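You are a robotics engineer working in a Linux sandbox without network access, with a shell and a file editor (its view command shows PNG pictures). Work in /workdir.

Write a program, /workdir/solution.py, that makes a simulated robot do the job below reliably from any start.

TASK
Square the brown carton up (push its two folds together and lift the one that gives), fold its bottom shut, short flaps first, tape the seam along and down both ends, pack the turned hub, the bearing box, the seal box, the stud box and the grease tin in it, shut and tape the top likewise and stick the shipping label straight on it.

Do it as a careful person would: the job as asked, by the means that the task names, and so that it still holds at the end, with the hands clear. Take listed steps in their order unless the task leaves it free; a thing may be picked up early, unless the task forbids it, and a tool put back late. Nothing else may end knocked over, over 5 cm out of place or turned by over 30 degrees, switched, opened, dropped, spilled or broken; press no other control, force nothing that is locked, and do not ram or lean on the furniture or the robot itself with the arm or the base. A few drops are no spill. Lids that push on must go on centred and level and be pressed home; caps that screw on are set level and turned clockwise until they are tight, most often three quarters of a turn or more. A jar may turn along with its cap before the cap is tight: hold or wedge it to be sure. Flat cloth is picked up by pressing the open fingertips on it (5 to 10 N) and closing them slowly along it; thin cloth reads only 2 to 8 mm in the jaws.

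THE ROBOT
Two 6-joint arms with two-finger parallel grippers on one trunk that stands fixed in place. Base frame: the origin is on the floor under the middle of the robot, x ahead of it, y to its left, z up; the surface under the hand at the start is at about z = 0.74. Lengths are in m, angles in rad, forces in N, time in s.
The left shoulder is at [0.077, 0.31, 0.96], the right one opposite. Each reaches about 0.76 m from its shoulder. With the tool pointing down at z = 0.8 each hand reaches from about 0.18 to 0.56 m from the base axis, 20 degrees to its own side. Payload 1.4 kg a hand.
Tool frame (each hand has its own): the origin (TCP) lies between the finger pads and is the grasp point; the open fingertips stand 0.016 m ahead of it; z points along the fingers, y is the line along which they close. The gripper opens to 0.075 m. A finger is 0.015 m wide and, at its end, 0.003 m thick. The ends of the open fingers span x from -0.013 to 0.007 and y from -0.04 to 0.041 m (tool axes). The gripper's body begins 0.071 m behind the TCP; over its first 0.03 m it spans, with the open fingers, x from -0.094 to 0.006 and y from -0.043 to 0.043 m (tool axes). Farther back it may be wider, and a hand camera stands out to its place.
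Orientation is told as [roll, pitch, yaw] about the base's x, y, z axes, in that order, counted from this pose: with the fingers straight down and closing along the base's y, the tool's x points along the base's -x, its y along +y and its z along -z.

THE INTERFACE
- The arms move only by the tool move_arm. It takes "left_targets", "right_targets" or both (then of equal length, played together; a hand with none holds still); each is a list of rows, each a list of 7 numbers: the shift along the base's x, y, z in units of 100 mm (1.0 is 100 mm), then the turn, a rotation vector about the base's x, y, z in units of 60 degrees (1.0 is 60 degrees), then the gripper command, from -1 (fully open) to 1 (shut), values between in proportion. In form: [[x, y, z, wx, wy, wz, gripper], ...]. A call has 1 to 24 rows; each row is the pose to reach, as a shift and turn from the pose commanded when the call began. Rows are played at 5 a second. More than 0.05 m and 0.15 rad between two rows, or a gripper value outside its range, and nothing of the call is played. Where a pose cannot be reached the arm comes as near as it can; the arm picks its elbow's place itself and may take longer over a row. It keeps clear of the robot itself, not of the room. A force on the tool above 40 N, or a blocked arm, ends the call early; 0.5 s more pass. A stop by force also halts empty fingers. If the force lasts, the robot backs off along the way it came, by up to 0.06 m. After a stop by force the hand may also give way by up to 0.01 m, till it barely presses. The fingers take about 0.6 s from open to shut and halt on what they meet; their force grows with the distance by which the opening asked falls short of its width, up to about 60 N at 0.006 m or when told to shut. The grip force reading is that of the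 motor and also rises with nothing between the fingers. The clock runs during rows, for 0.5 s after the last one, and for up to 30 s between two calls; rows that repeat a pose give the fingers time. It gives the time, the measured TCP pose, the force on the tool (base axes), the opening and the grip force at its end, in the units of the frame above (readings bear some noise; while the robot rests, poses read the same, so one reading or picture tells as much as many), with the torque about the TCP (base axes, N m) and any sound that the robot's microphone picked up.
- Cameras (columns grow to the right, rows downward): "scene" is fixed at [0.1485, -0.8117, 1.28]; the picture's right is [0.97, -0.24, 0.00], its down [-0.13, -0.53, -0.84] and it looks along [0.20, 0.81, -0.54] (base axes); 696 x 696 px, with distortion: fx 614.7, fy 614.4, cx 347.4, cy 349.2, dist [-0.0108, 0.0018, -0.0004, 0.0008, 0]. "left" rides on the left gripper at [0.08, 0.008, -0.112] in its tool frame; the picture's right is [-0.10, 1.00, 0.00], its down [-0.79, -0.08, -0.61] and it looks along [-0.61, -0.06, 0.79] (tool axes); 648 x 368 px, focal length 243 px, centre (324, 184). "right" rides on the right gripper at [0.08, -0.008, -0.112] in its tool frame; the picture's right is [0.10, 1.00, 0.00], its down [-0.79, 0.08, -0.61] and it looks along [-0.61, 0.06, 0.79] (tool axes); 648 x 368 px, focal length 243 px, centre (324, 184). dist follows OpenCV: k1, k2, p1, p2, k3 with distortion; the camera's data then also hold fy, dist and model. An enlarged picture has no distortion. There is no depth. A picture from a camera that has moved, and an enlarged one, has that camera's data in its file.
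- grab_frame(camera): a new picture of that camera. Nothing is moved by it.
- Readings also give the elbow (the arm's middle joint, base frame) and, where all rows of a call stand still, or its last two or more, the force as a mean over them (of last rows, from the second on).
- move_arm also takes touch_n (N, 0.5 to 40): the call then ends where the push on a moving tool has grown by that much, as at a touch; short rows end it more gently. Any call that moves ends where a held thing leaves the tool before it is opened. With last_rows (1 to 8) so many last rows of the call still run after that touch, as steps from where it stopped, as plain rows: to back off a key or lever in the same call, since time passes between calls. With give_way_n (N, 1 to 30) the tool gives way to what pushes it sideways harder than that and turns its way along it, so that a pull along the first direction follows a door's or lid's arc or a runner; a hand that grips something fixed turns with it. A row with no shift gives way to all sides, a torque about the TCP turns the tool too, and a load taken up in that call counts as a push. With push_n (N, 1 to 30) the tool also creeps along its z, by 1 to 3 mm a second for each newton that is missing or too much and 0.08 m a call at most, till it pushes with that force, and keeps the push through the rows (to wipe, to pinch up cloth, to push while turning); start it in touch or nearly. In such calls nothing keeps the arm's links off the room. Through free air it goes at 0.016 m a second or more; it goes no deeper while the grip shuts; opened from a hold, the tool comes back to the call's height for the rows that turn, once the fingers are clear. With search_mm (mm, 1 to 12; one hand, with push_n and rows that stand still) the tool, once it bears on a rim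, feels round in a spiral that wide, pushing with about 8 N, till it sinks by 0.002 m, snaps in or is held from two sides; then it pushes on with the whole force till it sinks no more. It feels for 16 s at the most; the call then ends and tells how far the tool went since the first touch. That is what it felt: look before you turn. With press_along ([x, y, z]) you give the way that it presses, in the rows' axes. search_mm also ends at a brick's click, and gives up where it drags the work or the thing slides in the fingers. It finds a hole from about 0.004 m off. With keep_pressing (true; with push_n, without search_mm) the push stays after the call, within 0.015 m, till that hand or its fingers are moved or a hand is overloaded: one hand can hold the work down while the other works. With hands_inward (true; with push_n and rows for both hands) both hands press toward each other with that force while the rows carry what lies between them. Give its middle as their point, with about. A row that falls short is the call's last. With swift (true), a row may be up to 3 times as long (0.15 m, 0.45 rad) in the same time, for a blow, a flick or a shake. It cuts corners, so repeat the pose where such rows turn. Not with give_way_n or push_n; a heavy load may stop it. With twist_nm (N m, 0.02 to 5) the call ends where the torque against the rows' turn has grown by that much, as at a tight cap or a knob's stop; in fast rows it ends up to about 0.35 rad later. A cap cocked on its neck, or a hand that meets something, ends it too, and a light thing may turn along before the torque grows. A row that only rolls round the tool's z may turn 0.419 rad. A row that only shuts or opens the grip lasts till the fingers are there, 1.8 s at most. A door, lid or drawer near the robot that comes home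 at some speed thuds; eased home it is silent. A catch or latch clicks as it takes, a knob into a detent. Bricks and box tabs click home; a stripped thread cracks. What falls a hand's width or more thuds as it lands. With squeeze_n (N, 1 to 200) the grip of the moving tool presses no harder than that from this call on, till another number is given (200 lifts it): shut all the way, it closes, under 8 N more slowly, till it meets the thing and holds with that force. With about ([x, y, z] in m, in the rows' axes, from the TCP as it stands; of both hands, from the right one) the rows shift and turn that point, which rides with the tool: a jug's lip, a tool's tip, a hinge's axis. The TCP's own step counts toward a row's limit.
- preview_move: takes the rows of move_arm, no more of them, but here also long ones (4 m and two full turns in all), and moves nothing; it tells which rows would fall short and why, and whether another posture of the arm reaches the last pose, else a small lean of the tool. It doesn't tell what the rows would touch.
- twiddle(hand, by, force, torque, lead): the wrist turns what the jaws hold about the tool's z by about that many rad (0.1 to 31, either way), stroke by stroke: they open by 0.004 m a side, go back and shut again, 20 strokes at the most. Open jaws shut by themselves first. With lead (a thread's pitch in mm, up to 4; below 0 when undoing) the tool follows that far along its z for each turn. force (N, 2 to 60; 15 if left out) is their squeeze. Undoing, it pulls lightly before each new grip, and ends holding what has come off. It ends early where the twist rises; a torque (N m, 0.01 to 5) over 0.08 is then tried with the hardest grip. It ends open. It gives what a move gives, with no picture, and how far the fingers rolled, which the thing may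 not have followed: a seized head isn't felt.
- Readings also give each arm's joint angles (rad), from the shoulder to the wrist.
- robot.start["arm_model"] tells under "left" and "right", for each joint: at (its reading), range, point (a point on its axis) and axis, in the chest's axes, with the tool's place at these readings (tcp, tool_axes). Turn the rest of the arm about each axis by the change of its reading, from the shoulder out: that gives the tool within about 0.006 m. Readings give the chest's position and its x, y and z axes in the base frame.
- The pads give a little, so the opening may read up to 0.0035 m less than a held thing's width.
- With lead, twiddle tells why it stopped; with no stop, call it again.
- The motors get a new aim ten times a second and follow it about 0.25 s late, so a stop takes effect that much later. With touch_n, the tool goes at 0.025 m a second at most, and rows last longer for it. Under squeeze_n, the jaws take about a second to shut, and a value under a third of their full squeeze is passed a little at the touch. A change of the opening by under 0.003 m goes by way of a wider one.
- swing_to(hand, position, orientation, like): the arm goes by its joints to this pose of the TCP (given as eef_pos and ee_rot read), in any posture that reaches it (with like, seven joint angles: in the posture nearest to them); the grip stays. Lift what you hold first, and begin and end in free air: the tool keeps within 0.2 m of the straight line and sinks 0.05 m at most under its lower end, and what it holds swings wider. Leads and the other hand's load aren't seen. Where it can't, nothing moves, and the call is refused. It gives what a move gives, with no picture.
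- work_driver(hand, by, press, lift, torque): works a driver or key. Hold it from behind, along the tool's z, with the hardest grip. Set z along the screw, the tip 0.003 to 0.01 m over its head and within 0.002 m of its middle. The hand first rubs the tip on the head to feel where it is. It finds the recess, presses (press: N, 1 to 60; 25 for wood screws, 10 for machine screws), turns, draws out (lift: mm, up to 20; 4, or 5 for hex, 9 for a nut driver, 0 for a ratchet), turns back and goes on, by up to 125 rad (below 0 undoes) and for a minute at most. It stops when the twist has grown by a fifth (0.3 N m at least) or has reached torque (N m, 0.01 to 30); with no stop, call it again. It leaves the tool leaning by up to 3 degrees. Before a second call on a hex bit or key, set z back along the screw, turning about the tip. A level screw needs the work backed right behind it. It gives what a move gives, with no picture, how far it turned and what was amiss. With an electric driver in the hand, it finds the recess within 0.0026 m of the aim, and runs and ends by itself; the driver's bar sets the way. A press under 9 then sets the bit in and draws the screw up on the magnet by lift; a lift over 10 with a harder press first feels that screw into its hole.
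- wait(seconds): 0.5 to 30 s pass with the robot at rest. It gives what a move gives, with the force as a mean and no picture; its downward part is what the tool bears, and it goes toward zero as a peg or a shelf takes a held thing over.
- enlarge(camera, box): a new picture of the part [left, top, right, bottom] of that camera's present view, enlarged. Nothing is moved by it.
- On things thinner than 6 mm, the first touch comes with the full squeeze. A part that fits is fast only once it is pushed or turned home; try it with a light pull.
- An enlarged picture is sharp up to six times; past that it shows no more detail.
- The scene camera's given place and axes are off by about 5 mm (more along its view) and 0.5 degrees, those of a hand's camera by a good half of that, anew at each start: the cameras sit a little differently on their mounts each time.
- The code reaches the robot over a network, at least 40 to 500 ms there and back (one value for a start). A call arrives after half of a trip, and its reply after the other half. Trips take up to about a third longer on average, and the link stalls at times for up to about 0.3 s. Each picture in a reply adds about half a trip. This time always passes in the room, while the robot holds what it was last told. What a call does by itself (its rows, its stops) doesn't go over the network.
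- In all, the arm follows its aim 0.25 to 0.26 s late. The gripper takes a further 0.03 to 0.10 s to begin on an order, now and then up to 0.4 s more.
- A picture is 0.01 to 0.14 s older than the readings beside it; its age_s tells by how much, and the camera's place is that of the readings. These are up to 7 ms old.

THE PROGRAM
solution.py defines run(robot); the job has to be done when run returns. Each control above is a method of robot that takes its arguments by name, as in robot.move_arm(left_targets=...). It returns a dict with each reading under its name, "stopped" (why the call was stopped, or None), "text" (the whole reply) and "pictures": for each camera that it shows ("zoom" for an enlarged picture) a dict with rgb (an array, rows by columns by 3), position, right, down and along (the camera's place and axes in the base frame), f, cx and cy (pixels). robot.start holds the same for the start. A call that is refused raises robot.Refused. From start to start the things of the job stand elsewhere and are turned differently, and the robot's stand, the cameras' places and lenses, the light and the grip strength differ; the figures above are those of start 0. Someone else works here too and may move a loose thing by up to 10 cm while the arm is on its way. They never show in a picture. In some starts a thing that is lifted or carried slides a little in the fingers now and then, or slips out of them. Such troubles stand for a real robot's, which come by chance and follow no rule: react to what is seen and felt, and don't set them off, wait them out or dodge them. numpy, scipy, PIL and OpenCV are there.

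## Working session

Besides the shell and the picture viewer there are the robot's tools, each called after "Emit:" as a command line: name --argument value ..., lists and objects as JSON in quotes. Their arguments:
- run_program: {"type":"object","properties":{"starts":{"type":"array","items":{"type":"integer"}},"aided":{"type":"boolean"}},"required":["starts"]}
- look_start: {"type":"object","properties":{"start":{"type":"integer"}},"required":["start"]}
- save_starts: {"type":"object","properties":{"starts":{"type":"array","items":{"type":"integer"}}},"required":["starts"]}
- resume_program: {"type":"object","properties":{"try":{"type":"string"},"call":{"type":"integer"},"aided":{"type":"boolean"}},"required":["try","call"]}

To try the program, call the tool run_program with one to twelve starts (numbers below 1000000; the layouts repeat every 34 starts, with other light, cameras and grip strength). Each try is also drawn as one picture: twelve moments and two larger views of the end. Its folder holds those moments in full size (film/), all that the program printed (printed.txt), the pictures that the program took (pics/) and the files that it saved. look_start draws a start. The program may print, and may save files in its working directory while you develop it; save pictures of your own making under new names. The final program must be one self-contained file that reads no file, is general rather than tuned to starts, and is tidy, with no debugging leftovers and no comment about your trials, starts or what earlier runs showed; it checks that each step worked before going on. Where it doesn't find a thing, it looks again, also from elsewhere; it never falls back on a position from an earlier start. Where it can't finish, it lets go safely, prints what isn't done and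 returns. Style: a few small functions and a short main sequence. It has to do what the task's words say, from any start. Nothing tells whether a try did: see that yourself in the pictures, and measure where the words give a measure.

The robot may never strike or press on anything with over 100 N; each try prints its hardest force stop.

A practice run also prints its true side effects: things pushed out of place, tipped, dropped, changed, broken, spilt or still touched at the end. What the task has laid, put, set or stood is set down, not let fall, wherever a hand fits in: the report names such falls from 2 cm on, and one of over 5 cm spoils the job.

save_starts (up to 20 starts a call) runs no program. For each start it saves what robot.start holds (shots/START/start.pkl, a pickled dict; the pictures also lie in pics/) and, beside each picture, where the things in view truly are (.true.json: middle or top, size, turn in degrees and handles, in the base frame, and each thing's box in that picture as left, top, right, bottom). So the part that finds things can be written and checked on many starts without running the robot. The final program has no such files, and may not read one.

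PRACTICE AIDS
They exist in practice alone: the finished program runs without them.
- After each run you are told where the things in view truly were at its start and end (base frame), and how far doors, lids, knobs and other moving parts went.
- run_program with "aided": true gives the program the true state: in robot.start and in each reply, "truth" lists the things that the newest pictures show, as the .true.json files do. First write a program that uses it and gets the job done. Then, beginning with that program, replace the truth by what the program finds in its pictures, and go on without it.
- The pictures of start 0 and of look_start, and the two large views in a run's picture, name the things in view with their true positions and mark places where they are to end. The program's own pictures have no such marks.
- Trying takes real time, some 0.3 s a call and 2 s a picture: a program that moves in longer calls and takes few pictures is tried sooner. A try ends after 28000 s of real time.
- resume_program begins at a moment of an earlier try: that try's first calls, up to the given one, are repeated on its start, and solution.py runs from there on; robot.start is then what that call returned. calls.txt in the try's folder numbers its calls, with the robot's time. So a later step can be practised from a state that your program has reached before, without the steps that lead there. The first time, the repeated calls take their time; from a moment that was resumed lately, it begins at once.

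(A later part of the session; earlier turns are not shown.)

Emit:
run_program --starts '[240,242,244,254,264,265,267,269,270,255,238,262]' --aided true

```text
start 240: the program ran to its end; ended at 1290 s after 828 calls; force stops 0; side effects: none; picture: runs/068_start240/film.png
truly, at the start (base frame, m): brown carton middle [0.491, -0.215, 0.742], turned -77.0 degrees; turned hub middle [0.625, 0.142, 0.755], turned -119.0 degrees; brown carton inside top [0.452, -0.224, 0.818], turned -77.0 degrees; bearing box middle [0.466, -0.032, 0.75], turned 54.0 degrees; seal box middle [0.521, 0.149, 0.751], turned -75.0 degrees; stud box middle [0.546, 0.028, 0.754], turned 88.0 degrees; grease tin middle [0.431, 0.195, 0.753], turned 161.0 degrees; shipping label middle [0.627, 0.012, 0.815], turned -91.0 degrees; brown carton left bottom flap middle [0.406, -0.204, 0.748], turned to 0.0 degrees (shut 90.0, open 0.0); brown carton front bottom flap middle [0.409, -0.234, 0.742], turned to 0.0 degrees (shut 90.0, open 0.0); brown carton left wall middle [0.484, -0.186, 0.748], turned to 2.0 degrees (shut 90.0, open 0.0); brown carton back bottom flap middle [0.443, -0.38, 0.751], turned to 0.0 degrees (shut 90.0, open 0.0); brown carton right bottom flap middle [0.454, -0.409, 0.744], turned to -0.0 degrees (shut 90.0, open 0.0); brown carton back wall middle [0.525, -0.361, 0.751], turned to 178.0 degrees (shut 90.0, open 0.0); brown carton left top flap middle [0.562, -0.168, 0.748], turned to 0.0 degrees (shut 90.0, open 0.0); brown carton front top flap middle [0.573, -0.196, 0.742], turned to 0.0 degrees (shut 90.0, open 0.0)
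truly, at the end (base frame, m): brown carton middle [0.569, -0.146, 0.787], turned -76.0 degrees; turned hub middle [0.431, 0.347, 0.755], turned -146.0 degrees; bearing box middle [0.443, 0.278, 0.75], turned 180.0 degrees; seal box middle [0.521, 0.149, 0.751], turned -75.0 degrees; stud box middle [0.42, 0.099, 0.754], turned 179.0 degrees; grease tin middle [0.431, 0.195, 0.753], turned 161.0 degrees; shipping label middle [0.627, 0.012, 0.815], turned -91.0 degrees; brown carton back top flap middle [0.423, -0.189, 0.871], turned to 1.2 degrees (shut 90.0, open 0.0); brown carton right top flap middle [0.53, -0.296, 0.857], turned to -42.7 degrees (shut 90.0, open 0.0); brown carton back wall middle [0.422, -0.19, 0.787], turned to 92.3 degrees (shut 90.0, open 0.0); brown carton right wall middle [0.522, -0.271, 0.787], turned to 87.7 degrees (shut 90.0, open 0.0); brown carton front top flap middle [0.569, -0.146, 0.871], turned to -0.1 degrees (shut 90.0, open 0.0); brown carton right bottom flap middle [0.511, -0.235, 0.745], turned to 89.8 degrees (shut 90.0, open 0.0); brown carton back bottom flap middle [0.459, -0.18, 0.742], turned to 90.0 degrees (shut 90.0, open 0.0); brown carton left top flap middle [0.462, -0.041, 0.859], turned to -39.1 degrees (shut 90.0, open 0.0); brown carton front bottom flap middle [0.532, -0.155, 0.742], turned to 90.1 degrees (shut 90.0, open 0.0)
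truly, parts that move: brown carton left bottom flap turns from 90 (shut) to 0 (open) degrees: 0 at the start, 0 to 144.6 on the way, 89.8 at the end; brown carton front bottom flap turns from 90 (shut) to 0 (open) degrees: 0 at the start, -0.4 to 90.3 on the way, 90.1 at the end; brown carton left wall turns from 90 (shut) to 0 (open) degrees: 2 at the start, 2 to 107.2 on the way, 87.7 at the end; brown carton back bottom flap turns from 90 (shut) to 0 (open) degrees: 0 at the start, 0 to 90.3 on the way, 90 at the end; brown carton right bottom flap turns from 90 (shut) to 0 (open) degrees: -0 at the start, -0 to 147.4 on the way, 89.8 at the end; brown carton back wall turns from 90 (shut) to 0 (open) degrees: 178 at the start, 45 to 178 on the way, 92.3 at the end; brown carton left top flap turns from 90 (shut) to 0 (open) degrees: 0 at the start, -71.9 to 1.5 on the way, -39.1 at the end; brown carton front top flap turns from 90 (shut) to 0 (open) degrees: 0 at the start, -0.7 to 3.1 on the way, -0.1 at the end
FAIL pack Stuck('the turned hub is out of reach')

start 242: the program ran to its end; ended at 149 s after 83 calls; force stops 0; side effects: none; picture: runs/068_start242/film.png
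truly, at the start (base frame, m): brown carton middle [0.474, -0.267, 0.742], turned -86.0 degrees; turned hub middle [0.462, 0.017, 0.755], turned -90.0 degrees; brown carton inside top [0.434, -0.27, 0.818], turned -86.0 degrees; bearing box middle [0.426, -0.063, 0.75], turned 42.0 degrees; seal box middle [0.343, 0.053, 0.751], turned -98.0 degrees; stud box middle [0.619, -0.265, 0.754], turned -87.0 degrees; grease tin middle [0.55, 0.071, 0.753], turned -83.0 degrees; shipping label middle [0.541, -0.052, 0.815], turned -90.0 degrees; brown carton left bottom flap middle [0.392, -0.243, 0.748], turned to 0.0 degrees (shut 90.0, open 0.0); brown carton front bottom flap middle [0.39, -0.274, 0.742], turned to 0.0 degrees (shut 90.0, open 0.0); brown carton back bottom flap middle [0.401, -0.423, 0.751], turned to 0.0 degrees (shut 90.0, open 0.0); brown carton left wall middle [0.472, -0.237, 0.748], turned to 2.0 degrees (shut 90.0, open 0.0); brown carton right bottom flap middle [0.408, -0.453, 0.744], turned to -0.0 degrees (shut 90.0, open 0.0); brown carton back wall middle [0.485, -0.417, 0.751], turned to 178.0 degrees (shut 90.0, open 0.0); brown carton right wall middle [0.487, -0.447, 0.744], turned to 2.0 degrees (shut 90.0, open 0.0); brown carton left top flap middle [0.551, -0.231, 0.748], turned to 0.0 degrees (shut 90.0, open 0.0)
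truly, at the end (base frame, m): brown carton middle [0.474, -0.267, 0.742], turned -86.0 degrees; turned hub middle [0.462, 0.017, 0.755], turned -90.0 degrees; brown carton inside top [0.434, -0.27, 0.818], turned -86.0 degrees; bearing box middle [0.361, 0.199, 0.75], turned 179.0 degrees; seal box middle [0.343, 0.053, 0.751], turned -98.0 degrees; stud box middle [0.619, -0.265, 0.754], turned -87.0 degrees; grease tin middle [0.55, 0.071, 0.753], turned -83.0 degrees; shipping label middle [0.541, -0.052, 0.815], turned -90.0 degrees; brown carton back bottom flap middle [0.401, -0.423, 0.751], turned to 0.0 degrees (shut 90.0, open 0.0); brown carton front bottom flap middle [0.39, -0.274, 0.742], turned to 0.0 degrees (shut 90.0, open 0.0); brown carton left bottom flap middle [0.392, -0.243, 0.748], turned to 0.0 degrees (shut 90.0, open 0.0); brown carton right bottom flap middle [0.408, -0.453, 0.744], turned to -0.0 degrees (shut 90.0, open 0.0); brown carton back wall middle [0.485, -0.417, 0.751], turned to 178.0 degrees (shut 90.0, open 0.0); brown carton left wall middle [0.472, -0.237, 0.748], turned to 2.0 degrees (shut 90.0, open 0.0); brown carton right wall middle [0.487, -0.447, 0.744], turned to 2.0 degrees (shut 90.0, open 0.0); brown carton back top flap middle [0.569, -0.411, 0.751], turned to 0.0 degrees (shut 90.0, open 0.0)
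truly, parts that move: brown carton left bottom flap turns from 90 (shut) to 0 (open) degrees: 0 at the start, 0 to 0 on the way, 0 at the end; brown carton front bottom flap turns from 90 (shut) to 0 (open) degrees: 0 at the start, 0 to 0 on the way, 0 at the end; brown carton back bottom flap turns from 90 (shut) to 0 (open) degrees: 0 at the start, 0 to 0 on the way, 0 at the end; brown carton left wall turns from 90 (shut) to 0 (open) degrees: 2 at the start, 2 to 2 on the way, 2 at the end; brown carton right bottom flap turns from 90 (shut) to 0 (open) degrees: -0 at the start, -0 to -0 on the way, -0 at the end; brown carton back wall turns from 90 (shut) to 0 (open) degrees: 178 at the start, 178 to 178 on the way, 178 at the end; brown carton right wall turns from 90 (shut) to 0 (open) degrees: 2 at the start, 2 to 2 on the way, 2 at the end; brown carton left top flap turns from 90 (shut) to 0 (open) degrees: 0 at the start, 0 to 0 on the way, 0 at the end
FAIL room Stuck('the stud box is out of reach')

start 244: the program ran to its end; ended at 206 s after 135 calls; force stops 0; side effects: none; picture: runs/068_start244/film.png
truly, at the start (base frame, m): brown carton middle [0.432, -0.272, 0.742], turned -62.0 degrees; turned hub middle [0.476, 0.066, 0.755], turned 42.0 degrees; brown carton inside top [0.397, -0.29, 0.818], turned -62.0 degrees; bearing box middle [0.589, -0.161, 0.75], turned 88.0 degrees; seal box middle [0.392, 0.124, 0.751], turned 0.0 degrees; stud box middle [0.387, -0.035, 0.754], turned -110.0 degrees; grease tin middle [0.481, 0.17, 0.753], turned 175.0 degrees; shipping label middle [0.606, -0.025, 0.815], turned -68.0 degrees; brown carton left bottom flap middle [0.347, -0.282, 0.748], turned to 0.0 degrees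 (shut 90.0, open 0.0); brown carton front bottom flap middle [0.357, -0.311, 0.742], turned to 0.0 degrees (shut 90.0, open 0.0); brown carton left wall middle [0.418, -0.245, 0.748], turned to 2.0 degrees (shut 90.0, open 0.0); brown carton left top flap middle [0.489, -0.208, 0.748], turned to 0.0 degrees (shut 90.0, open 0.0); brown carton front top flap middle [0.506, -0.233, 0.742], turned to 0.0 degrees (shut 90.0, open 0.0); brown carton back bottom flap middle [0.427, -0.444, 0.751], turned to 0.0 degrees (shut 90.0, open 0.0); brown carton back wall middle [0.501, -0.405, 0.751], turned to 178.0 degrees (shut 90.0, open 0.0); brown carton right bottom flap middle [0.444, -0.469, 0.744], turned to -0.0 degrees (shut 90.0, open 0.0)
truly, at the end (base frame, m): brown carton middle [0.432, -0.272, 0.742], turned -62.0 degrees; turned hub middle [0.476, 0.066, 0.755], turned 42.0 degrees; brown carton inside top [0.397, -0.29, 0.818], turned -62.0 degrees; bearing box middle [0.589, -0.161, 0.75], turned 88.0 degrees; seal box middle [0.392, 0.124, 0.751], turned 0.0 degrees; stud box middle [0.387, -0.035, 0.754], turned -110.0 degrees; grease tin middle [0.481, 0.17, 0.753], turned 175.0 degrees; shipping label middle [0.606, -0.025, 0.815], turned -68.0 degrees; brown carton left bottom flap middle [0.347, -0.282, 0.748], turned to 0.0 degrees (shut 90.0, open 0.0); brown carton front bottom flap middle [0.357, -0.311, 0.742], turned to 0.0 degrees (shut 90.0, open 0.0); brown carton back bottom flap middle [0.427, -0.444, 0.751], turned to 0.0 degrees (shut 90.0, open 0.0); brown carton left wall middle [0.418, -0.245, 0.748], turned to 2.0 degrees (shut 90.0, open 0.0); brown carton back wall middle [0.501, -0.405, 0.751], turned to 178.0 degrees (shut 90.0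, open 0.0); brown carton right bottom flap middle [0.444, -0.469, 0.744], turned to -0.0 degrees (shut 90.0, open 0.0); brown carton right wall middle [0.515, -0.432, 0.744], turned to 2.0 degrees (shut 90.0, open 0.0); brown carton left top flap middle [0.489, -0.208, 0.748], turned to 0.0 degrees (shut 90.0, open 0.0)
truly, parts that move: brown carton left bottom flap turns from 90 (shut) to 0 (open) degrees: 0 at the start, 0 to 0 on the way, 0 at the end; brown carton front bottom flap turns from 90 (shut) to 0 (open) degrees: 0 at the start, 0 to 0 on the way, 0 at the end; brown carton left wall turns from 90 (shut) to 0 (open) degrees: 2 at the start, 2 to 2 on the way, 2 at the end; brown carton left top flap turns from 90 (shut) to 0 (open) degrees: 0 at the start, 0 to 0 on the way, 0 at the end; brown carton front top flap turns from 90 (shut) to 0 (open) degrees: 0 at the start, 0 to 0 on the way, 0 at the end; brown carton back bottom flap turns from 90 (shut) to 0 (open) degrees: 0 at the start, 0 to 0 on the way, 0 at the end; brown carton back wall turns from 90 (shut) to 0 (open) degrees: 178 at the start, 178 to 178 on the way, 178 at the end; brown carton right bottom flap turns from 90 (shut) to 0 (open) degrees: -0 at the start, -0 to -0 on the way, -0 at the end
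FAIL room Stuck('could not move the tape gun')

start 254: the program ran to its end; ended at 1391 s after 828 calls; force stops 0; side effects: none; picture: runs/068_start254/film.png
truly, at the start (base frame, m): turned hub middle [0.271, 0.147, 0.755], turned 102.0 degrees; brown carton inside top [0.295, -0.203, 0.818], turned -96.0 degrees; bearing box middle [0.281, 0.067, 0.75], turned 176.0 degrees; seal box middle [0.406, 0.213, 0.751], turned 108.0 degrees; stud box middle [0.384, 0.005, 0.754], turned -124.0 degrees; grease tin middle [0.292, 0.25, 0.753], turned 143.0 degrees; shipping label middle [0.517, 0.152, 0.815], turned -102.0 degrees; brown carton left bottom flap middle [0.258, -0.169, 0.748], turned to 0.0 degrees (shut 90.0, open 0.0); brown carton left wall middle [0.337, -0.177, 0.748], turned to 2.0 degrees (shut 90.0, open 0.0); brown carton front bottom flap middle [0.251, -0.198, 0.742], turned to 0.0 degrees (shut 90.0, open 0.0); brown carton left top flap middle [0.417, -0.184, 0.748], turned to 0.0 degrees (shut 90.0, open 0.0); brown carton front top flap middle [0.418, -0.215, 0.742], turned to 0.0 degrees (shut 90.0, open 0.0); brown carton back bottom flap middle [0.236, -0.347, 0.751], turned to 0.0 degrees (shut 90.0, open 0.0); brown carton back wall middle [0.32, -0.356, 0.751], turned to 178.0 degrees (shut 90.0, open 0.0); brown carton right bottom flap middle [0.237, -0.378, 0.744], turned to -0.0 degrees (shut 90.0, open 0.0); brown carton back top flap middle [0.403, -0.364, 0.751], turned to 0.0 degrees (shut 90.0, open 0.0)
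truly, at the end (base frame, m): brown carton middle [0.476, -0.137, 0.787], turned -51.0 degrees; shipping label middle [0.444, -0.162, 0.835], turned -141.0 degrees; brown carton back top flap middle [0.388, -0.212, 0.833], turned to 90.0 degrees (shut 90.0, open 0.0); brown carton right top flap middle [0.459, -0.24, 0.829], turned to 90.0 degrees (shut 90.0, open 0.0); brown carton back wall middle [0.358, -0.236, 0.787], turned to 91.6 degrees (shut 90.0, open 0.0); brown carton right wall middle [0.483, -0.27, 0.787], turned to 88.4 degrees (shut 90.0, open 0.0); brown carton front top flap middle [0.446, -0.16, 0.833], turned to 90.3 degrees (shut 90.0, open 0.0); brown carton left top flap middle [0.375, -0.132, 0.829], turned to 90.0 degrees (shut 90.0, open 0.0); brown carton left wall middle [0.35, -0.103, 0.787], turned to 88.4 degrees (shut 90.0, open 0.0); red tape gun middle [0.5, -0.6, 0.769], turned 21.0 degrees; label feeder middle [0.55, 0.145, 0.777], turned -102.0 degrees
truly, parts that move: brown carton left bottom flap turns from 90 (shut) to 0 (open) degrees: 0 at the start, 0 to 151.5 on the way, 89.7 at the end; brown carton left wall turns from 90 (shut) to 0 (open) degrees: 2 at the start, 2 to 106.6 on the way, 88.4 at the end; brown carton front bottom flap turns from 90 (shut) to 0 (open) degrees: 0 at the start, -0.5 to 90.3 on the way, 90 at the end; brown carton left top flap turns from 90 (shut) to 0 (open) degrees: 0 at the start, -77.6 to 141.2 on the way, 90 at the end; brown carton front top flap turns from 90 (shut) to 0 (open) degrees: 0 at the start, -0.7 to 90.3 on the way, 90.3 at the end; brown carton back bottom flap turns from 90 (shut) to 0 (open) degrees: 0 at the start, 0 to 90.3 on the way, 90 at the end; brown carton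 back wall turns from 90 (shut) to 0 (open) degrees: 178 at the start, 45 to 178 on the way, 91.6 at the end; brown carton right bottom flap turns from 90 (shut) to 0 (open) degrees: -0 at the start, -0 to 149.4 on the way, 89.7 at the end

start 264: the program ran to its end; ended at 1708 s after 866 calls; force stops 3, the hardest at 40 N; side effects: none; picture: runs/068_start264/film.png
truly, at the start (base frame, m): brown carton middle [0.394, -0.086, 0.742], turned -86.0 degrees; turned hub middle [0.529, 0.292, 0.755], turned 113.0 degrees; brown carton inside top [0.355, -0.089, 0.818], turned -86.0 degrees; bearing box middle [0.315, 0.09, 0.75], turned 147.0 degrees; seal box middle [0.413, 0.25, 0.751], turned 93.0 degrees; stud box middle [0.409, 0.157, 0.754], turned -148.0 degrees; grease tin middle [0.327, 0.258, 0.753], turned 52.0 degrees; shipping label middle [0.506, 0.169, 0.815], turned -82.0 degrees; brown carton left bottom flap middle [0.312, -0.063, 0.748], turned to 0.0 degrees (shut 90.0, open 0.0); brown carton front bottom flap middle [0.31, -0.093, 0.742], turned to 0.0 degrees (shut 90.0, open 0.0); brown carton left wall middle [0.392, -0.056, 0.748], turned to 2.0 degrees (shut 90.0, open 0.0); brown carton back bottom flap middle [0.322, -0.242, 0.751], turned to 0.0 degrees (shut 90.0, open 0.0); brown carton back wall middle [0.406, -0.236, 0.751], turned to 178.0 degrees (shut 90.0, open 0.0); brown carton right bottom flap middle [0.328, -0.272, 0.744], turned to -0.0 degrees (shut 90.0, open 0.0); brown carton left top flap middle [0.471, -0.05, 0.748], turned to 0.0 degrees (shut 90.0, open 0.0); brown carton front top flap middle [0.478, -0.08, 0.742], turned to 0.0 degrees (shut 90.0, open 0.0)
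truly, at the end (base frame, m): brown carton middle [0.488, -0.151, 0.787], turned -75.0 degrees; bearing box middle [0.431, -0.249, 0.757], turned 14.0 degrees; stud box middle [0.45, -0.169, 0.76], turned 102.0 degrees; grease tin middle [0.423, -0.174, 0.785], turned -157.0 degrees; shipping label middle [0.506, 0.169, 0.815], turned -82.0 degrees; brown carton right top flap middle [0.445, -0.284, 0.867], turned to -11.6 degrees (shut 90.0, open 0.0); brown carton back top flap middle [0.345, -0.196, 0.871], turned to 5.1 degrees (shut 90.0, open 0.0); brown carton right wall middle [0.442, -0.277, 0.787], turned to 87.4 degrees (shut 90.0, open 0.0); brown carton back wall middle [0.341, -0.197, 0.787], turned to 92.6 degrees (shut 90.0, open 0.0); brown carton front top flap middle [0.488, -0.151, 0.871], turned to 0.3 degrees (shut 90.0, open 0.0); brown carton right bottom flap middle [0.431, -0.241, 0.745], turned to 89.7 degrees (shut 90.0, open 0.0); brown carton back bottom flap middle [0.378, -0.187, 0.742], turned to 90.0 degrees (shut 90.0, open 0.0); brown carton left top flap middle [0.385, -0.063, 0.867], turned to -11.2 degrees (shut 90.0, open 0.0); label feeder middle [0.538, 0.173, 0.777], turned -82.0 degrees; brown carton front bottom flap middle [0.451, -0.161, 0.742], turned to 90.0 degrees (shut 90.0, open 0.0); brown carton left wall middle [0.387, -0.071, 0.787], turned to 87.4 degrees (shut 90.0, open 0.0)
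truly, parts that move: brown carton left bottom flap turns from 90 (shut) to 0 (open) degrees: 0 at the start, 0 to 152.2 on the way, 89.7 at the end; brown carton front bottom flap turns from 90 (shut) to 0 (open) degrees: 0 at the start, -0.3 to 90.4 on the way, 90 at the end; brown carton left wall turns from 90 (shut) to 0 (open) degrees: 2 at the start, 2 to 106.3 on the way, 87.4 at the end; brown carton back bottom flap turns from 90 (shut) to 0 (open) degrees: 0 at the start, 0 to 90.4 on the way, 90 at the end; brown carton back wall turns from 90 (shut) to 0 (open) degrees: 178 at the start, 45 to 178 on the way, 92.6 at the end; brown carton right bottom flap turns from 90 (shut) to 0 (open) degrees: -0 at the start, -0 to 149.9 on the way, 89.7 at the end; brown carton left top flap turns from 90 (shut) to 0 (open) degrees: 0 at the start, -87.6 to 2.6 on the way, -11.2 at the end; brown carton front top flap turns from 90 (shut) to 0 (open) degrees: 0 at the start, -3.2 to 2.4 on the way, 0.3 at the end
FAIL short2 Stuck('could not fold the short flaps')

start 265: the program ran to its end; ended at 1774 s after 1118 calls; force stops 0; side effects: none; picture: runs/068_start265/film.png
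truly, at the start (base frame, m): brown carton middle [0.478, -0.26, 0.742], turned -78.0 degrees; turned hub middle [0.436, -0.049, 0.755], turned 110.0 degrees; brown carton inside top [0.44, -0.268, 0.818], turned -78.0 degrees; bearing box middle [0.35, 0.037, 0.75], turned -173.0 degrees; seal box middle [0.434, 0.06, 0.751], turned 173.0 degrees; stud box middle [0.426, 0.148, 0.754], turned 38.0 degrees; grease tin middle [0.303, 0.185, 0.753], turned -146.0 degrees; shipping label middle [0.613, 0.017, 0.815], turned -71.0 degrees; brown carton left bottom flap middle [0.394, -0.248, 0.748], turned to 0.0 degrees (shut 90.0, open 0.0); brown carton front bottom flap middle [0.397, -0.278, 0.742], turned to 0.0 degrees (shut 90.0, open 0.0); brown carton left wall middle [0.472, -0.231, 0.748], turned to 2.0 degrees (shut 90.0, open 0.0); brown carton left top flap middle [0.55, -0.213, 0.748], turned to 0.0 degrees (shut 90.0, open 0.0); brown carton back bottom flap middle [0.429, -0.424, 0.751], turned to 0.0 degrees (shut 90.0, open 0.0); brown carton front top flap middle [0.56, -0.242, 0.742], turned to 0.0 degrees (shut 90.0, open 0.0); brown carton right bottom flap middle [0.439, -0.453, 0.744], turned to -0.0 degrees (shut 90.0, open 0.0); brown carton back wall middle [0.51, -0.406, 0.751], turned to 178.0 degrees (shut 90.0, open 0.0)
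truly, at the end (base frame, m): brown carton middle [0.472, -0.168, 0.787], turned -51.0 degrees; shipping label middle [0.437, -0.195, 0.836], turned -141.0 degrees; brown carton back top flap middle [0.384, -0.243, 0.833], turned to 90.0 degrees (shut 90.0, open 0.0); brown carton right top flap middle [0.455, -0.272, 0.829], turned to 90.0 degrees (shut 90.0, open 0.0); brown carton back wall middle [0.355, -0.267, 0.787], turned to 91.6 degrees (shut 90.0, open 0.0); brown carton front top flap middle [0.442, -0.192, 0.833], turned to 90.3 degrees (shut 90.0, open 0.0); brown carton right wall middle [0.48, -0.301, 0.787], turned to 88.4 degrees (shut 90.0, open 0.0); brown carton left top flap middle [0.371, -0.163, 0.829], turned to 90.0 degrees (shut 90.0, open 0.0); brown carton back bottom flap middle [0.384, -0.243, 0.742], turned to 90.0 degrees (shut 90.0, open 0.0); brown carton left wall middle [0.347, -0.134, 0.787], turned to 88.4 degrees (shut 90.0, open 0.0); red tape gun middle [0.464, -0.609, 0.769], turned 4.0 degrees
truly, parts that move: brown carton left bottom flap turns from 90 (shut) to 0 (open) degrees: 0 at the start, -0.7 to 151.6 on the way, 89.7 at the end; brown carton front bottom flap turns from 90 (shut) to 0 (open) degrees: 0 at the start, -0.1 to 90.3 on the way, 90 at the end; brown carton left wall turns from 90 (shut) to 0 (open) degrees: 2 at the start, 2 to 100.7 on the way, 88.4 at the end; brown carton left top flap turns from 90 (shut) to 0 (open) degrees: 0 at the start, -76.4 to 141.2 on the way, 90 at the end; brown carton back bottom flap turns from 90 (shut) to 0 (open) degrees: 0 at the start, -1.1 to 90.3 on the way, 90 at the end; brown carton front top flap turns from 90 (shut) to 0 (open) degrees: 0 at the start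, 0 to 90.3 on the way, 90.3 at the end; brown carton right bottom flap turns from 90 (shut) to 0 (open) degrees: -0 at the start, -0 to 149.6 on the way, 89.7 at the end; brown carton back wall turns from 90 (shut) to 0 (open) degrees: 178 at the start, 45 to 178 on the way, 91.6 at the end

start 267: the program ran to its end; ended at 1756 s after 1013 calls; force stops 0; side effects: none; picture: runs/068_start267/film.png
truly, at the start (base frame, m): brown carton middle [0.477, -0.132, 0.742], turned -80.0 degrees; turned hub middle [0.415, 0.176, 0.755], turned 12.0 degrees; brown carton inside top [0.438, -0.139, 0.818], turned -80.0 degrees; bearing box middle [0.345, 0.073, 0.75], turned 66.0 degrees; seal box middle [0.418, 0.277, 0.751], turned -2.0 degrees; stud box middle [0.454, 0.059, 0.754], turned -34.0 degrees; grease tin middle [0.512, 0.245, 0.753], turned 81.0 degrees; shipping label middle [0.563, 0.114, 0.815], turned -104.0 degrees; brown carton front bottom flap middle [0.395, -0.146, 0.742], turned to 0.0 degrees (shut 90.0, open 0.0); brown carton left bottom flap middle [0.393, -0.116, 0.748], turned to 0.0 degrees (shut 90.0, open 0.0); brown carton back bottom flap middle [0.421, -0.294, 0.751], turned to 0.0 degrees (shut 90.0, open 0.0); brown carton left wall middle [0.472, -0.102, 0.748], turned to 2.0 degrees (shut 90.0, open 0.0); brown carton right bottom flap middle [0.43, -0.323, 0.744], turned to -0.0 degrees (shut 90.0, open 0.0); brown carton back wall middle [0.504, -0.279, 0.751], turned to 178.0 degrees (shut 90.0, open 0.0); brown carton right wall middle [0.509, -0.309, 0.744], turned to 2.0 degrees (shut 90.0, open 0.0); brown carton left top flap middle [0.551, -0.088, 0.748], turned to 0.0 degrees (shut 90.0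, open 0.0)
truly, at the end (base frame, m): brown carton middle [0.48, -0.152, 0.787], turned -51.0 degrees; shipping label middle [0.447, -0.178, 0.835], turned -141.0 degrees; brown carton back top flap middle [0.392, -0.227, 0.833], turned to 89.9 degrees (shut 90.0, open 0.0); brown carton right top flap middle [0.463, -0.256, 0.829], turned to 90.0 degrees (shut 90.0, open 0.0); brown carton back wall middle [0.362, -0.251, 0.787], turned to 91.5 degrees (shut 90.0, open 0.0); brown carton front top flap middle [0.45, -0.176, 0.833], turned to 90.3 degrees (shut 90.0, open 0.0); brown carton right wall middle [0.488, -0.285, 0.787], turned to 88.5 degrees (shut 90.0, open 0.0); brown carton left top flap middle [0.378, -0.148, 0.829], turned to 90.0 degrees (shut 90.0, open 0.0); brown carton back bottom flap middle [0.392, -0.227, 0.742], turned to 90.0 degrees (shut 90.0, open 0.0); brown carton left wall middle [0.354, -0.119, 0.787], turned to 88.5 degrees (shut 90.0, open 0.0); red tape gun middle [0.532, -0.562, 0.769], turned 27.0 degrees; label feeder middle [0.571, 0.113, 0.777], turned -104.0 degrees
truly, parts that move: brown carton front bottom flap turns from 90 (shut) to 0 (open) degrees: 0 at the start, -1.1 to 90.4 on the way, 90 at the end; brown carton left bottom flap turns from 90 (shut) to 0 (open) degrees: 0 at the start, 0 to 152.1 on the way, 89.7 at the end; brown carton back bottom flap turns from 90 (shut) to 0 (open) degrees: 0 at the start, -1.2 to 90.4 on the way, 90 at the end; brown carton left wall turns from 90 (shut) to 0 (open) degrees: 2 at the start, 2 to 96 on the way, 88.5 at the end; brown carton right bottom flap turns from 90 (shut) to 0 (open) degrees: -0 at the start, -0 to 149.4 on the way, 89.7 at the end; brown carton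 back wall turns from 90 (shut) to 0 (open) degrees: 178 at the start, 45 to 178 on the way, 91.5 at the end; brown carton right wall turns from 90 (shut) to 0 (open) degrees: 2 at the start, 2 to 135 on the way, 88.5 at the end; brown carton left top flap turns from 90 (shut) to 0 (open) degrees: 0 at the start, -79.2 to 141.2 on the way, 90 at the end

start 269: the program ran to its end; ended at 1132 s after 582 calls; force stops 0; side effects: none; picture: runs/068_start269/film.png
truly, at the start (base frame, m): brown carton middle [0.421, -0.127, 0.742], turned -75.0 degrees; turned hub middle [0.629, -0.131, 0.755], turned 160.0 degrees; brown carton inside top [0.383, -0.137, 0.818], turned -75.0 degrees; bearing box middle [0.367, 0.075, 0.75], turned 17.0 degrees; seal box middle [0.372, 0.24, 0.751], turned -57.0 degrees; stud box middle [0.472, 0.111, 0.754], turned -169.0 degrees; grease tin middle [0.461, 0.258, 0.753], turned -8.0 degrees; shipping label middle [0.609, 0.15, 0.815], turned -95.0 degrees; brown carton front bottom flap middle [0.34, -0.149, 0.742], turned to 0.0 degrees (shut 90.0, open 0.0); brown carton left bottom flap middle [0.336, -0.118, 0.748], turned to 0.0 degrees (shut 90.0, open 0.0); brown carton back bottom flap middle [0.378, -0.294, 0.751], turned to 0.0 degrees (shut 90.0, open 0.0); brown carton left wall middle [0.413, -0.098, 0.748], turned to 2.0 degrees (shut 90.0, open 0.0); brown carton back wall middle [0.459, -0.272, 0.751], turned to 178.0 degrees (shut 90.0, open 0.0); brown carton right bottom flap middle [0.389, -0.322, 0.744], turned to -0.0 degrees (shut 90.0, open 0.0); brown carton right wall middle [0.467, -0.302, 0.744], turned to 2.0 degrees (shut 90.0, open 0.0); brown carton left top flap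 middle [0.491, -0.078, 0.748], turned to 0.0 degrees (shut 90.0, open 0.0)
truly, at the end (base frame, m): brown carton middle [0.507, -0.071, 0.787], turned -73.0 degrees; turned hub middle [0.38, 0.04, 0.755], turned -117.0 degrees; bearing box middle [0.48, 0.357, 0.75], turned 0.0 degrees; seal box middle [0.372, 0.24, 0.751], turned -57.0 degrees; grease tin middle [0.461, 0.258, 0.753], turned -8.0 degrees; shipping label middle [0.609, 0.15, 0.815], turned -95.0 degrees; brown carton right top flap middle [0.473, -0.216, 0.863], turned to -29.4 degrees (shut 90.0, open 0.0); brown carton back top flap middle [0.363, -0.122, 0.872], turned to 0.3 degrees (shut 90.0, open 0.0); brown carton right wall middle [0.466, -0.199, 0.788], turned to 87.5 degrees (shut 90.0, open 0.0); brown carton back wall middle [0.362, -0.122, 0.788], turned to 92.5 degrees (shut 90.0, open 0.0); brown carton right bottom flap middle [0.453, -0.163, 0.746], turned to 89.7 degrees (shut 90.0, open 0.0); brown carton front top flap middle [0.507, -0.071, 0.871], turned to 0.7 degrees (shut 90.0, open 0.0); brown carton back bottom flap middle [0.399, -0.111, 0.742], turned to 89.7 degrees (shut 90.0, open 0.0); brown carton left top flap middle [0.401, 0.015, 0.866], turned to -15.3 degrees (shut 90.0, open 0.0); brown carton front bottom flap middle [0.47, -0.083, 0.742], turned to 89.9 degrees (shut 90.0, open 0.0); brown carton left wall middle [0.403, 0.005, 0.788], turned to 87.5 degrees (shut 90.0, open 0.0)
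truly, parts that move: brown carton front bottom flap turns from 90 (shut) to 0 (open) degrees: 0 at the start, -0.2 to 90.3 on the way, 89.9 at the end; brown carton left bottom flap turns from 90 (shut) to 0 (open) degrees: 0 at the start, 0 to 152 on the way, 89.7 at the end; brown carton back bottom flap turns from 90 (shut) to 0 (open) degrees: 0 at the start, 0 to 90.3 on the way, 89.7 at the end; brown carton left wall turns from 90 (shut) to 0 (open) degrees: 2 at the start, 2 to 94.9 on the way, 87.5 at the end; brown carton back wall turns from 90 (shut) to 0 (open) degrees: 178 at the start, 45 to 178 on the way, 92.5 at the end; brown carton right bottom flap turns from 90 (shut) to 0 (open) degrees: -0 at the start, -0 to 148 on the way, 89.7 at the end; brown carton right wall turns from 90 (shut) to 0 (open) degrees: 2 at the start, 2 to 135 on the way, 87.5 at the end; brown carton left top flap turns from 90 (shut) to 0 (open) degrees: 0 at the start, -20.8 to 3.6 on the way, -15.3 at the end
FAIL pack Stuck('could not spread the short flaps')

start 270: the program ran to its end; ended at 1581 s after 1049 calls; force stops 0; side effects: none; picture: runs/068_start270/film.png
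truly, at the start (base frame, m): brown carton middle [0.497, -0.202, 0.742], turned -101.0 degrees; turned hub middle [0.572, 0.158, 0.755], turned 133.0 degrees; brown carton inside top [0.458, -0.195, 0.818], turned -101.0 degrees; bearing box middle [0.331, 0.149, 0.75], turned 113.0 degrees; seal box middle [0.354, -0.027, 0.751], turned 45.0 degrees; stud box middle [0.436, 0.189, 0.754], turned 14.0 degrees; grease tin middle [0.313, 0.247, 0.753], turned 88.0 degrees; shipping label middle [0.568, 0.017, 0.815], turned -70.0 degrees; brown carton front bottom flap middle [0.415, -0.187, 0.742], turned to 0.0 degrees (shut 90.0, open 0.0); brown carton left bottom flap middle [0.424, -0.158, 0.748], turned to 0.0 degrees (shut 90.0, open 0.0); brown carton back bottom flap middle [0.387, -0.334, 0.751], turned to 0.0 degrees (shut 90.0, open 0.0); brown carton left wall middle [0.503, -0.173, 0.748], turned to 2.0 degrees (shut 90.0, open 0.0); brown carton right bottom flap middle [0.385, -0.364, 0.744], turned to -0.0 degrees (shut 90.0, open 0.0); brown carton back wall middle [0.47, -0.349, 0.751], turned to 178.0 degrees (shut 90.0, open 0.0); brown carton right wall middle [0.464, -0.379, 0.744], turned to 2.0 degrees (shut 90.0, open 0.0); brown carton left top flap middle [0.581, -0.187, 0.748], turned to 0.0 degrees (shut 90.0, open 0.0)
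truly, at the end (base frame, m): brown carton middle [0.521, -0.094, 0.787], turned -45.0 degrees; shipping label middle [0.495, -0.12, 0.835], turned -141.0 degrees; brown carton back top flap middle [0.442, -0.178, 0.833], turned to 90.0 degrees (shut 90.0, open 0.0); brown carton back wall middle [0.415, -0.205, 0.787], turned to 91.4 degrees (shut 90.0, open 0.0); brown carton right top flap middle [0.516, -0.198, 0.829], turned to 90.0 degrees (shut 90.0, open 0.0); brown carton left top flap middle [0.42, -0.1, 0.829], turned to 90.0 degrees (shut 90.0, open 0.0); brown carton right wall middle [0.544, -0.225, 0.787], turned to 88.6 degrees (shut 90.0, open 0.0); brown carton front top flap middle [0.494, -0.121, 0.833], turned to 90.3 degrees (shut 90.0, open 0.0); brown carton left wall middle [0.392, -0.074, 0.787], turned to 88.6 degrees (shut 90.0, open 0.0); red tape gun middle [0.508, -0.581, 0.769], turned -14.0 degrees
truly, parts that move: brown carton front bottom flap turns from 90 (shut) to 0 (open) degrees: 0 at the start, -0.1 to 90.4 on the way, 90 at the end; brown carton left bottom flap turns from 90 (shut) to 0 (open) degrees: 0 at the start, 0 to 152.7 on the way, 89.7 at the end; brown carton back bottom flap turns from 90 (shut) to 0 (open) degrees: 0 at the start, -0.3 to 90.5 on the way, 90 at the end; brown carton left wall turns from 90 (shut) to 0 (open) degrees: 2 at the start, 2 to 118.7 on the way, 88.6 at the end; brown carton right bottom flap turns from 90 (shut) to 0 (open) degrees: -0 at the start, -0 to 153.3 on the way, 89.7 at the end; brown carton back wall turns from 90 (shut) to 0 (open) degrees: 178 at the start, 45 to 178 on the way, 91.4 at the end; brown carton right wall turns from 90 (shut) to 0 (open) degrees: 2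 at the start, 2 to 135 on the way, 88.6 at the end; brown carton left top flap turns from 90 (shut) to 0 (open) degrees: 0 at the start, -69.4 to 141.2 on the way, 90 at the end

start 255: the program ran to its end; ended at 1759 s after 1099 calls; force stops 0; side effects: none; picture: runs/068_start255/film.png
truly, at the start (base frame, m): brown carton middle [0.494, -0.157, 0.742], turned -92.0 degrees; turned hub middle [0.69, 0.173, 0.755], turned 29.0 degrees; brown carton inside top [0.454, -0.155, 0.818], turned -92.0 degrees; bearing box middle [0.426, 0.066, 0.75], turned -96.0 degrees; seal box middle [0.515, 0.32, 0.751], turned 35.0 degrees; stud box middle [0.525, 0.075, 0.754], turned -68.0 degrees; grease tin middle [0.572, 0.223, 0.753], turned 22.0 degrees; shipping label middle [0.664, 0.057, 0.815], turned -101.0 degrees; brown carton left bottom flap middle [0.415, -0.123, 0.748], turned to 0.0 degrees (shut 90.0, open 0.0); brown carton front bottom flap middle [0.41, -0.153, 0.742], turned to 0.0 degrees (shut 90.0, open 0.0); brown carton back bottom flap middle [0.404, -0.303, 0.751], turned to 0.0 degrees (shut 90.0, open 0.0); brown carton left wall middle [0.495, -0.127, 0.748], turned to 2.0 degrees (shut 90.0, open 0.0); brown carton right bottom flap middle [0.407, -0.333, 0.744], turned to -0.0 degrees (shut 90.0, open 0.0); brown carton back wall middle [0.488, -0.306, 0.751], turned to 178.0 degrees (shut 90.0, open 0.0); brown carton right wall middle [0.487, -0.337, 0.744], turned to 2.0 degrees (shut 90.0, open 0.0); brown carton left top flap middle [0.575, -0.13, 0.748], turned to 0.0 degrees (shut 90.0, open 0.0)
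truly, at the end (base frame, m): brown carton middle [0.538, -0.092, 0.787], turned -43.0 degrees; shipping label middle [0.512, -0.122, 0.835], turned -132.0 degrees; brown carton back top flap middle [0.463, -0.179, 0.833], turned to 89.9 degrees (shut 90.0, open 0.0); brown carton back wall middle [0.437, -0.208, 0.787], turned to 91.5 degrees (shut 90.0, open 0.0); brown carton right top flap middle [0.537, -0.197, 0.829], turned to 90.0 degrees (shut 90.0, open 0.0); brown carton left top flap middle [0.438, -0.103, 0.829], turned to 90.0 degrees (shut 90.0, open 0.0); brown carton front top flap middle [0.512, -0.12, 0.833], turned to 90.3 degrees (shut 90.0, open 0.0); brown carton right wall middle [0.566, -0.222, 0.787], turned to 88.5 degrees (shut 90.0, open 0.0); brown carton back bottom flap middle [0.463, -0.179, 0.742], turned to 90.0 degrees (shut 90.0, open 0.0); brown carton left wall middle [0.409, -0.078, 0.787], turned to 88.5 degrees (shut 90.0, open 0.0); red tape gun middle [0.58, -0.524, 0.769], turned 19.0 degrees
truly, parts that move: brown carton left bottom flap turns from 90 (shut) to 0 (open) degrees: 0 at the start, 0 to 151.3 on the way, 89.7 at the end; brown carton front bottom flap turns from 90 (shut) to 0 (open) degrees: 0 at the start, -0.4 to 90.3 on the way, 89.9 at the end; brown carton back bottom flap turns from 90 (shut) to 0 (open) degrees: 0 at the start, 0 to 90.3 on the way, 90 at the end; brown carton left wall turns from 90 (shut) to 0 (open) degrees: 2 at the start, 2 to 112.3 on the way, 88.5 at the end; brown carton right bottom flap turns from 90 (shut) to 0 (open) degrees: -0 at the start, -0 to 148.3 on the way, 89.7 at the end; brown carton back wall turns from 90 (shut) to 0 (open) degrees: 178 at the start,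 45 to 178 on the way, 91.5 at the end; brown carton right wall turns from 90 (shut) to 0 (open) degrees: 2 at the start, 2 to 135 on the way, 88.5 at the end; brown carton left top flap turns from 90 (shut) to 0 (open) degrees: 0 at the start, -81.9 to 141.2 on the way, 90 at the end

start 238: the program ran to its end; ended at 932 s after 479 calls; force stops 0; side effects: none; picture: runs/068_start238/film.png
truly, at the start (base frame, m): brown carton middle [0.311, -0.149, 0.742], turned -84.0 degrees; turned hub middle [0.426, 0.008, 0.755], turned 162.0 degrees; brown carton inside top [0.272, -0.153, 0.818], turned -84.0 degrees; bearing box middle [0.262, 0.051, 0.75], turned 85.0 degrees; seal box middle [0.43, 0.104, 0.751], turned -66.0 degrees; stud box middle [0.301, 0.24, 0.754], turned -14.0 degrees; grease tin middle [0.476, 0.254, 0.753], turned 0.0 degrees; shipping label middle [0.532, 0.104, 0.815], turned -76.0 degrees; brown carton left wall middle [0.308, -0.119, 0.748], turned to 2.0 degrees (shut 90.0, open 0.0); brown carton left bottom flap middle [0.229, -0.128, 0.748], turned to 0.0 degrees (shut 90.0, open 0.0); brown carton front bottom flap middle [0.228, -0.158, 0.742], turned to 0.0 degrees (shut 90.0, open 0.0); brown carton left top flap middle [0.388, -0.111, 0.748], turned to 0.0 degrees (shut 90.0, open 0.0); brown carton front top flap middle [0.395, -0.141, 0.742], turned to 0.0 degrees (shut 90.0, open 0.0); brown carton back wall middle [0.327, -0.298, 0.751], turned to 178.0 degrees (shut 90.0, open 0.0); brown carton back bottom flap middle [0.243, -0.307, 0.751], turned to 0.0 degrees (shut 90.0, open 0.0); brown carton back top flap middle [0.41, -0.29, 0.751], turned to 0.0 degrees (shut 90.0, open 0.0)
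truly, at the end (base frame, m): brown carton middle [0.345, -0.251, 0.861], turned -48.0 degrees; turned hub middle [0.375, 0.18, 0.755], turned 132.0 degrees; brown carton inside top [0.401, -0.2, 0.901], turned -48.0 degrees; bearing box middle [0.262, 0.051, 0.75], turned 85.0 degrees; seal box middle [0.43, 0.104, 0.751], turned -66.0 degrees; stud box middle [0.301, 0.24, 0.754], turned -14.0 degrees; grease tin middle [0.476, 0.254, 0.753], turned 0.0 degrees; shipping label middle [0.532, 0.104, 0.815], turned -76.0 degrees; brown carton front bottom flap middle [0.367, -0.231, 0.931], turned to 51.8 degrees (shut 90.0, open 0.0); brown carton right bottom flap middle [0.451, -0.252, 0.904], turned to 89.4 degrees (shut 90.0, open 0.0); brown carton right wall middle [0.476, -0.281, 0.861], turned to 87.4 degrees (shut 90.0, open 0.0); brown carton back bottom flap middle [0.44, -0.173, 0.93], turned to 52.8 degrees (shut 90.0, open 0.0); brown carton left bottom flap middle [0.356, -0.152, 0.903], turned to 90.5 degrees (shut 90.0, open 0.0); brown carton front top flap middle [0.345, -0.251, 0.778], turned to 0.9 degrees (shut 90.0, open 0.0); brown carton right top flap middle [0.476, -0.281, 0.782], turned to -0.0 degrees (shut 90.0, open 0.0); brown carton back wall middle [0.463, -0.153, 0.861], turned to 92.6 degrees (shut 90.0, open 0.0)
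truly, parts that move: brown carton left wall turns from 90 (shut) to 0 (open) degrees: 2 at the start, 2 to 91.5 on the way, 87.4 at the end; brown carton left bottom flap turns from 90 (shut) to 0 (open) degrees: 0 at the start, 0 to 151.1 on the way, 90.5 at the end; brown carton front bottom flap turns from 90 (shut) to 0 (open) degrees: 0 at the start, -0.2 to 90.3 on the way, 51.8 at the end; brown carton left top flap turns from 90 (shut) to 0 (open) degrees: 0 at the start, 0 to 0.1 on the way, 0.1 at the end; brown carton front top flap turns from 90 (shut) to 0 (open) degrees: 0 at the start, -0.4 to 1.8 on the way, 0.9 at the end; brown carton back wall turns from 90 (shut) to 0 (open) degrees: 178 at the start, 45 to 178 on the way, 92.6 at the end; brown carton back bottom flap turns from 90 (shut) to 0 (open) degrees: 0 at the start, -1.1 to 90.3 on the way, 52.8 at the end; brown carton back top flap turns from 90 (shut) to 0 (open) degrees: 0 at the start, 0 to 1.9 on the way, 1.2 at the end
FAIL tape Stuck('could not move the tape gun')

start 262: the program ran to its end; ended at 1219 s after 698 calls; force stops 0; side effects: none; picture: runs/068_start262/film.png
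truly, at the start (base frame, m): brown carton middle [0.454, -0.247, 0.742], turned -83.0 degrees; turned hub middle [0.556, 0.134, 0.755], turned 178.0 degrees; brown carton inside top [0.415, -0.252, 0.818], turned -83.0 degrees; bearing box middle [0.408, -0.052, 0.75], turned 77.0 degrees; seal box middle [0.382, 0.078, 0.751], turned -90.0 degrees; stud box middle [0.5, 0.004, 0.754], turned 82.0 degrees; grease tin middle [0.465, 0.123, 0.753], turned -36.0 degrees; shipping label middle [0.588, -0.038, 0.815], turned -87.0 degrees; brown carton left bottom flap middle [0.371, -0.227, 0.748], turned to 0.0 degrees (shut 90.0, open 0.0); brown carton front bottom flap middle [0.371, -0.257, 0.742], turned to 0.0 degrees (shut 90.0, open 0.0); brown carton left wall middle [0.45, -0.217, 0.748], turned to 2.0 degrees (shut 90.0, open 0.0); brown carton back bottom flap middle [0.39, -0.406, 0.751], turned to 0.0 degrees (shut 90.0, open 0.0); brown carton back wall middle [0.473, -0.396, 0.751], turned to 178.0 degrees (shut 90.0, open 0.0); brown carton right bottom flap middle [0.397, -0.436, 0.744], turned to -0.0 degrees (shut 90.0, open 0.0); brown carton left top flap middle [0.53, -0.207, 0.748], turned to 0.0 degrees (shut 90.0, open 0.0); brown carton front top flap middle [0.537, -0.237, 0.742], turned to 0.0 degrees (shut 90.0, open 0.0)
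truly, at the end (base frame, m): brown carton middle [0.441, -0.217, 0.861], turned -39.0 degrees; turned hub middle [0.556, 0.134, 0.755], turned 178.0 degrees; brown carton inside top [0.489, -0.157, 0.901], turned -39.0 degrees; bearing box middle [0.47, 0.209, 0.75], turned 180.0 degrees; seal box middle [0.382, 0.078, 0.751], turned -90.0 degrees; stud box middle [0.382, 0.297, 0.754], turned 0.0 degrees; grease tin middle [0.465, 0.123, 0.753], turned -36.0 degrees; shipping label middle [0.588, -0.038, 0.815], turned -87.0 degrees; brown carton front bottom flap middle [0.46, -0.194, 0.93], turned to 53.3 degrees (shut 90.0, open 0.0); brown carton right bottom flap middle [0.546, -0.201, 0.902], turned to 91.5 degrees (shut 90.0, open 0.0); brown carton left bottom flap middle [0.437, -0.118, 0.902], turned to 92.5 degrees (shut 90.0, open 0.0); brown carton front top flap middle [0.441, -0.218, 0.778], turned to -0.4 degrees (shut 90.0, open 0.0); brown carton back bottom flap middle [0.523, -0.125, 0.93], turned to 53.3 degrees (shut 90.0, open 0.0); brown carton right wall middle [0.575, -0.226, 0.861], turned to 87.5 degrees (shut 90.0, open 0.0); brown carton left wall middle [0.408, -0.093, 0.861], turned to 87.5 degrees (shut 90.0, open 0.0); brown carton right top flap middle [0.575, -0.226, 0.782], turned to -0.0 degrees (shut 90.0, open 0.0)
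truly, parts that move: brown carton left bottom flap turns from 90 (shut) to 0 (open) degrees: 0 at the start, 0 to 153.8 on the way, 92.5 at the end; brown carton front bottom flap turns from 90 (shut) to 0 (open) degrees: 0 at the start, -0.1 to 90.5 on the way, 53.3 at the end; brown carton left wall turns from 90 (shut) to 0 (open) degrees: 2 at the start, 2 to 116.7 on the way, 87.5 at the end; brown carton back bottom flap turns from 90 (shut) to 0 (open) degrees: 0 at the start, -0.1 to 90.4 on the way, 53.3 at the end; brown carton back wall turns from 90 (shut) to 0 (open) degrees: 178 at the start, 45 to 178 on the way, 92.5 at the end; brown carton right bottom flap turns from 90 (shut) to 0 (open) degrees: -0 at the start, -0 to 152.7 on the way, 91.5 at the end; brown carton left top flap turns from 90 (shut) to 0 (open) degrees: 0 at the start, 0 to 0 on the way, 0 at the end; brown carton front top flap turns from 90 (shut) to 0 (open) degrees: 0 at the start, -1.2 to 1.6 on the way, -0.4 at the end
FAIL tape Stuck('could not tape the seam')
```

```bash
cd /workdir; mkdir -p old/dev_0200 && cp dev/*.py old/dev_0200/; f(){ grep -E '^(#|=====|note|move|grip|plan|table|down|gun (in|rest|tow))|reach|blocked|left the|force' runs/068_start$1/trace.txt | grep -v -E '^note [0-9]+ [0-9]+ r' | cut -c1-${W:-160}; }; echo 244; f 244 | tail -n 32; echo 242; f 242 | tail -n 12
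```

```text
244
# shipping 0.610,-0.034,-68 err 4,-9,-0
table [ 0.318 -0.95 ] [0.77 0.41]
# stud box 0.389,-0.045,71 err 2,-10,1
# seal box 0.395,0.116,-0 err 3,-8,-0
# bearing  0.595,-0.170,-0 err 6,-9,2
# grease t 0.485,0.162,-5 err 4,-8,0
# turned h 0.478,0.057,-8 err 2,-9,0
===== room t=42.60 cpu 11 02:01:13
gun rest [ 0.418 -0.7    0.74 ] 20.0 0.12
gun tow -0.07 0.1
# red tape 0.526,-0.574,5 err -20,33,2
note move the tape gun the tape gun has been moved
## 037 0.470,-0.350,-62 w2 [-2  0  0  0] err 12,-3,-0 
gun tow -0.07 0.1
## 066 0.470,-0.350,-62 w2 [0 1 0 0] err 12,-2,-0 
# red tape 0.555,-0.623,4 err 9,-16,1
note move the tape gun the tape gun has been moved
## 072 0.470,-0.351,-62 w2 [-2  0  0  0] err 13,-3,-0 
gun tow -0.07 0.1
# red tape 0.526,-0.574,5 err -20,33,2
note move the tape gun the tape gun has been moved
## 081 0.471,-0.349,-62 w2 [-3  0 -1  0] err 12,-1,-0 
gun tow -0.07 0.1
## 109 0.471,-0.350,-62 w2 [-1  0  0  0] err 12,-2,-0 
# red tape 0.556,-0.624,4 err 10,-17,1
note move the tape gun the tape gun has been moved
## 114 0.471,-0.351,-62 w2 [-2  0  0  0] err 13,-2,-0 
gun tow -0.07 0.1
## 142 0.471,-0.350,-62 w2 [-1  0  0  0] err 12,-2,-0 
# red tape 0.556,-0.623,4 err 10,-16,1
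# red tape 0.437,-0.686,21 err 23,-1,0
note FAIL room Stuck('could not move the tape gun') [('move_gun', 1727), ('until', 1279)]
242
## 057 0.484,-0.346,-86 w2 [2 0 1 0] err 5,4,0 
# red tape 0.479,-0.670,13 err 5,-6,1
# red tape 0.374,-0.701,19 err 0,-11,-1
plan 0.45,-0.31,-120 e0.04 | 0.39,-0.23,-95 e0.06 | 0.40,-0.22,-50 e0.06 |
move left bearing box 0 0.1
# bearing  0.426,-0.064,42 err 0,-1,0
grip bearing box 0.0516
grip sag [-0.899  1.233 -4.045]
down [ 1.232  0.754 -1.765]
# bearing  0.361,0.202,-0 err 0,3,1
move slide right stud box [ 0.516 -0.268  0.74 ] 25.0 -0.02
note FAIL room Stuck('the stud box is out of reach') [('stow', 2088), ('until', 1274), ('<lambda>', 2088), ('step', 2081), ('hand_over', 2031), ('slide_good', 1
```

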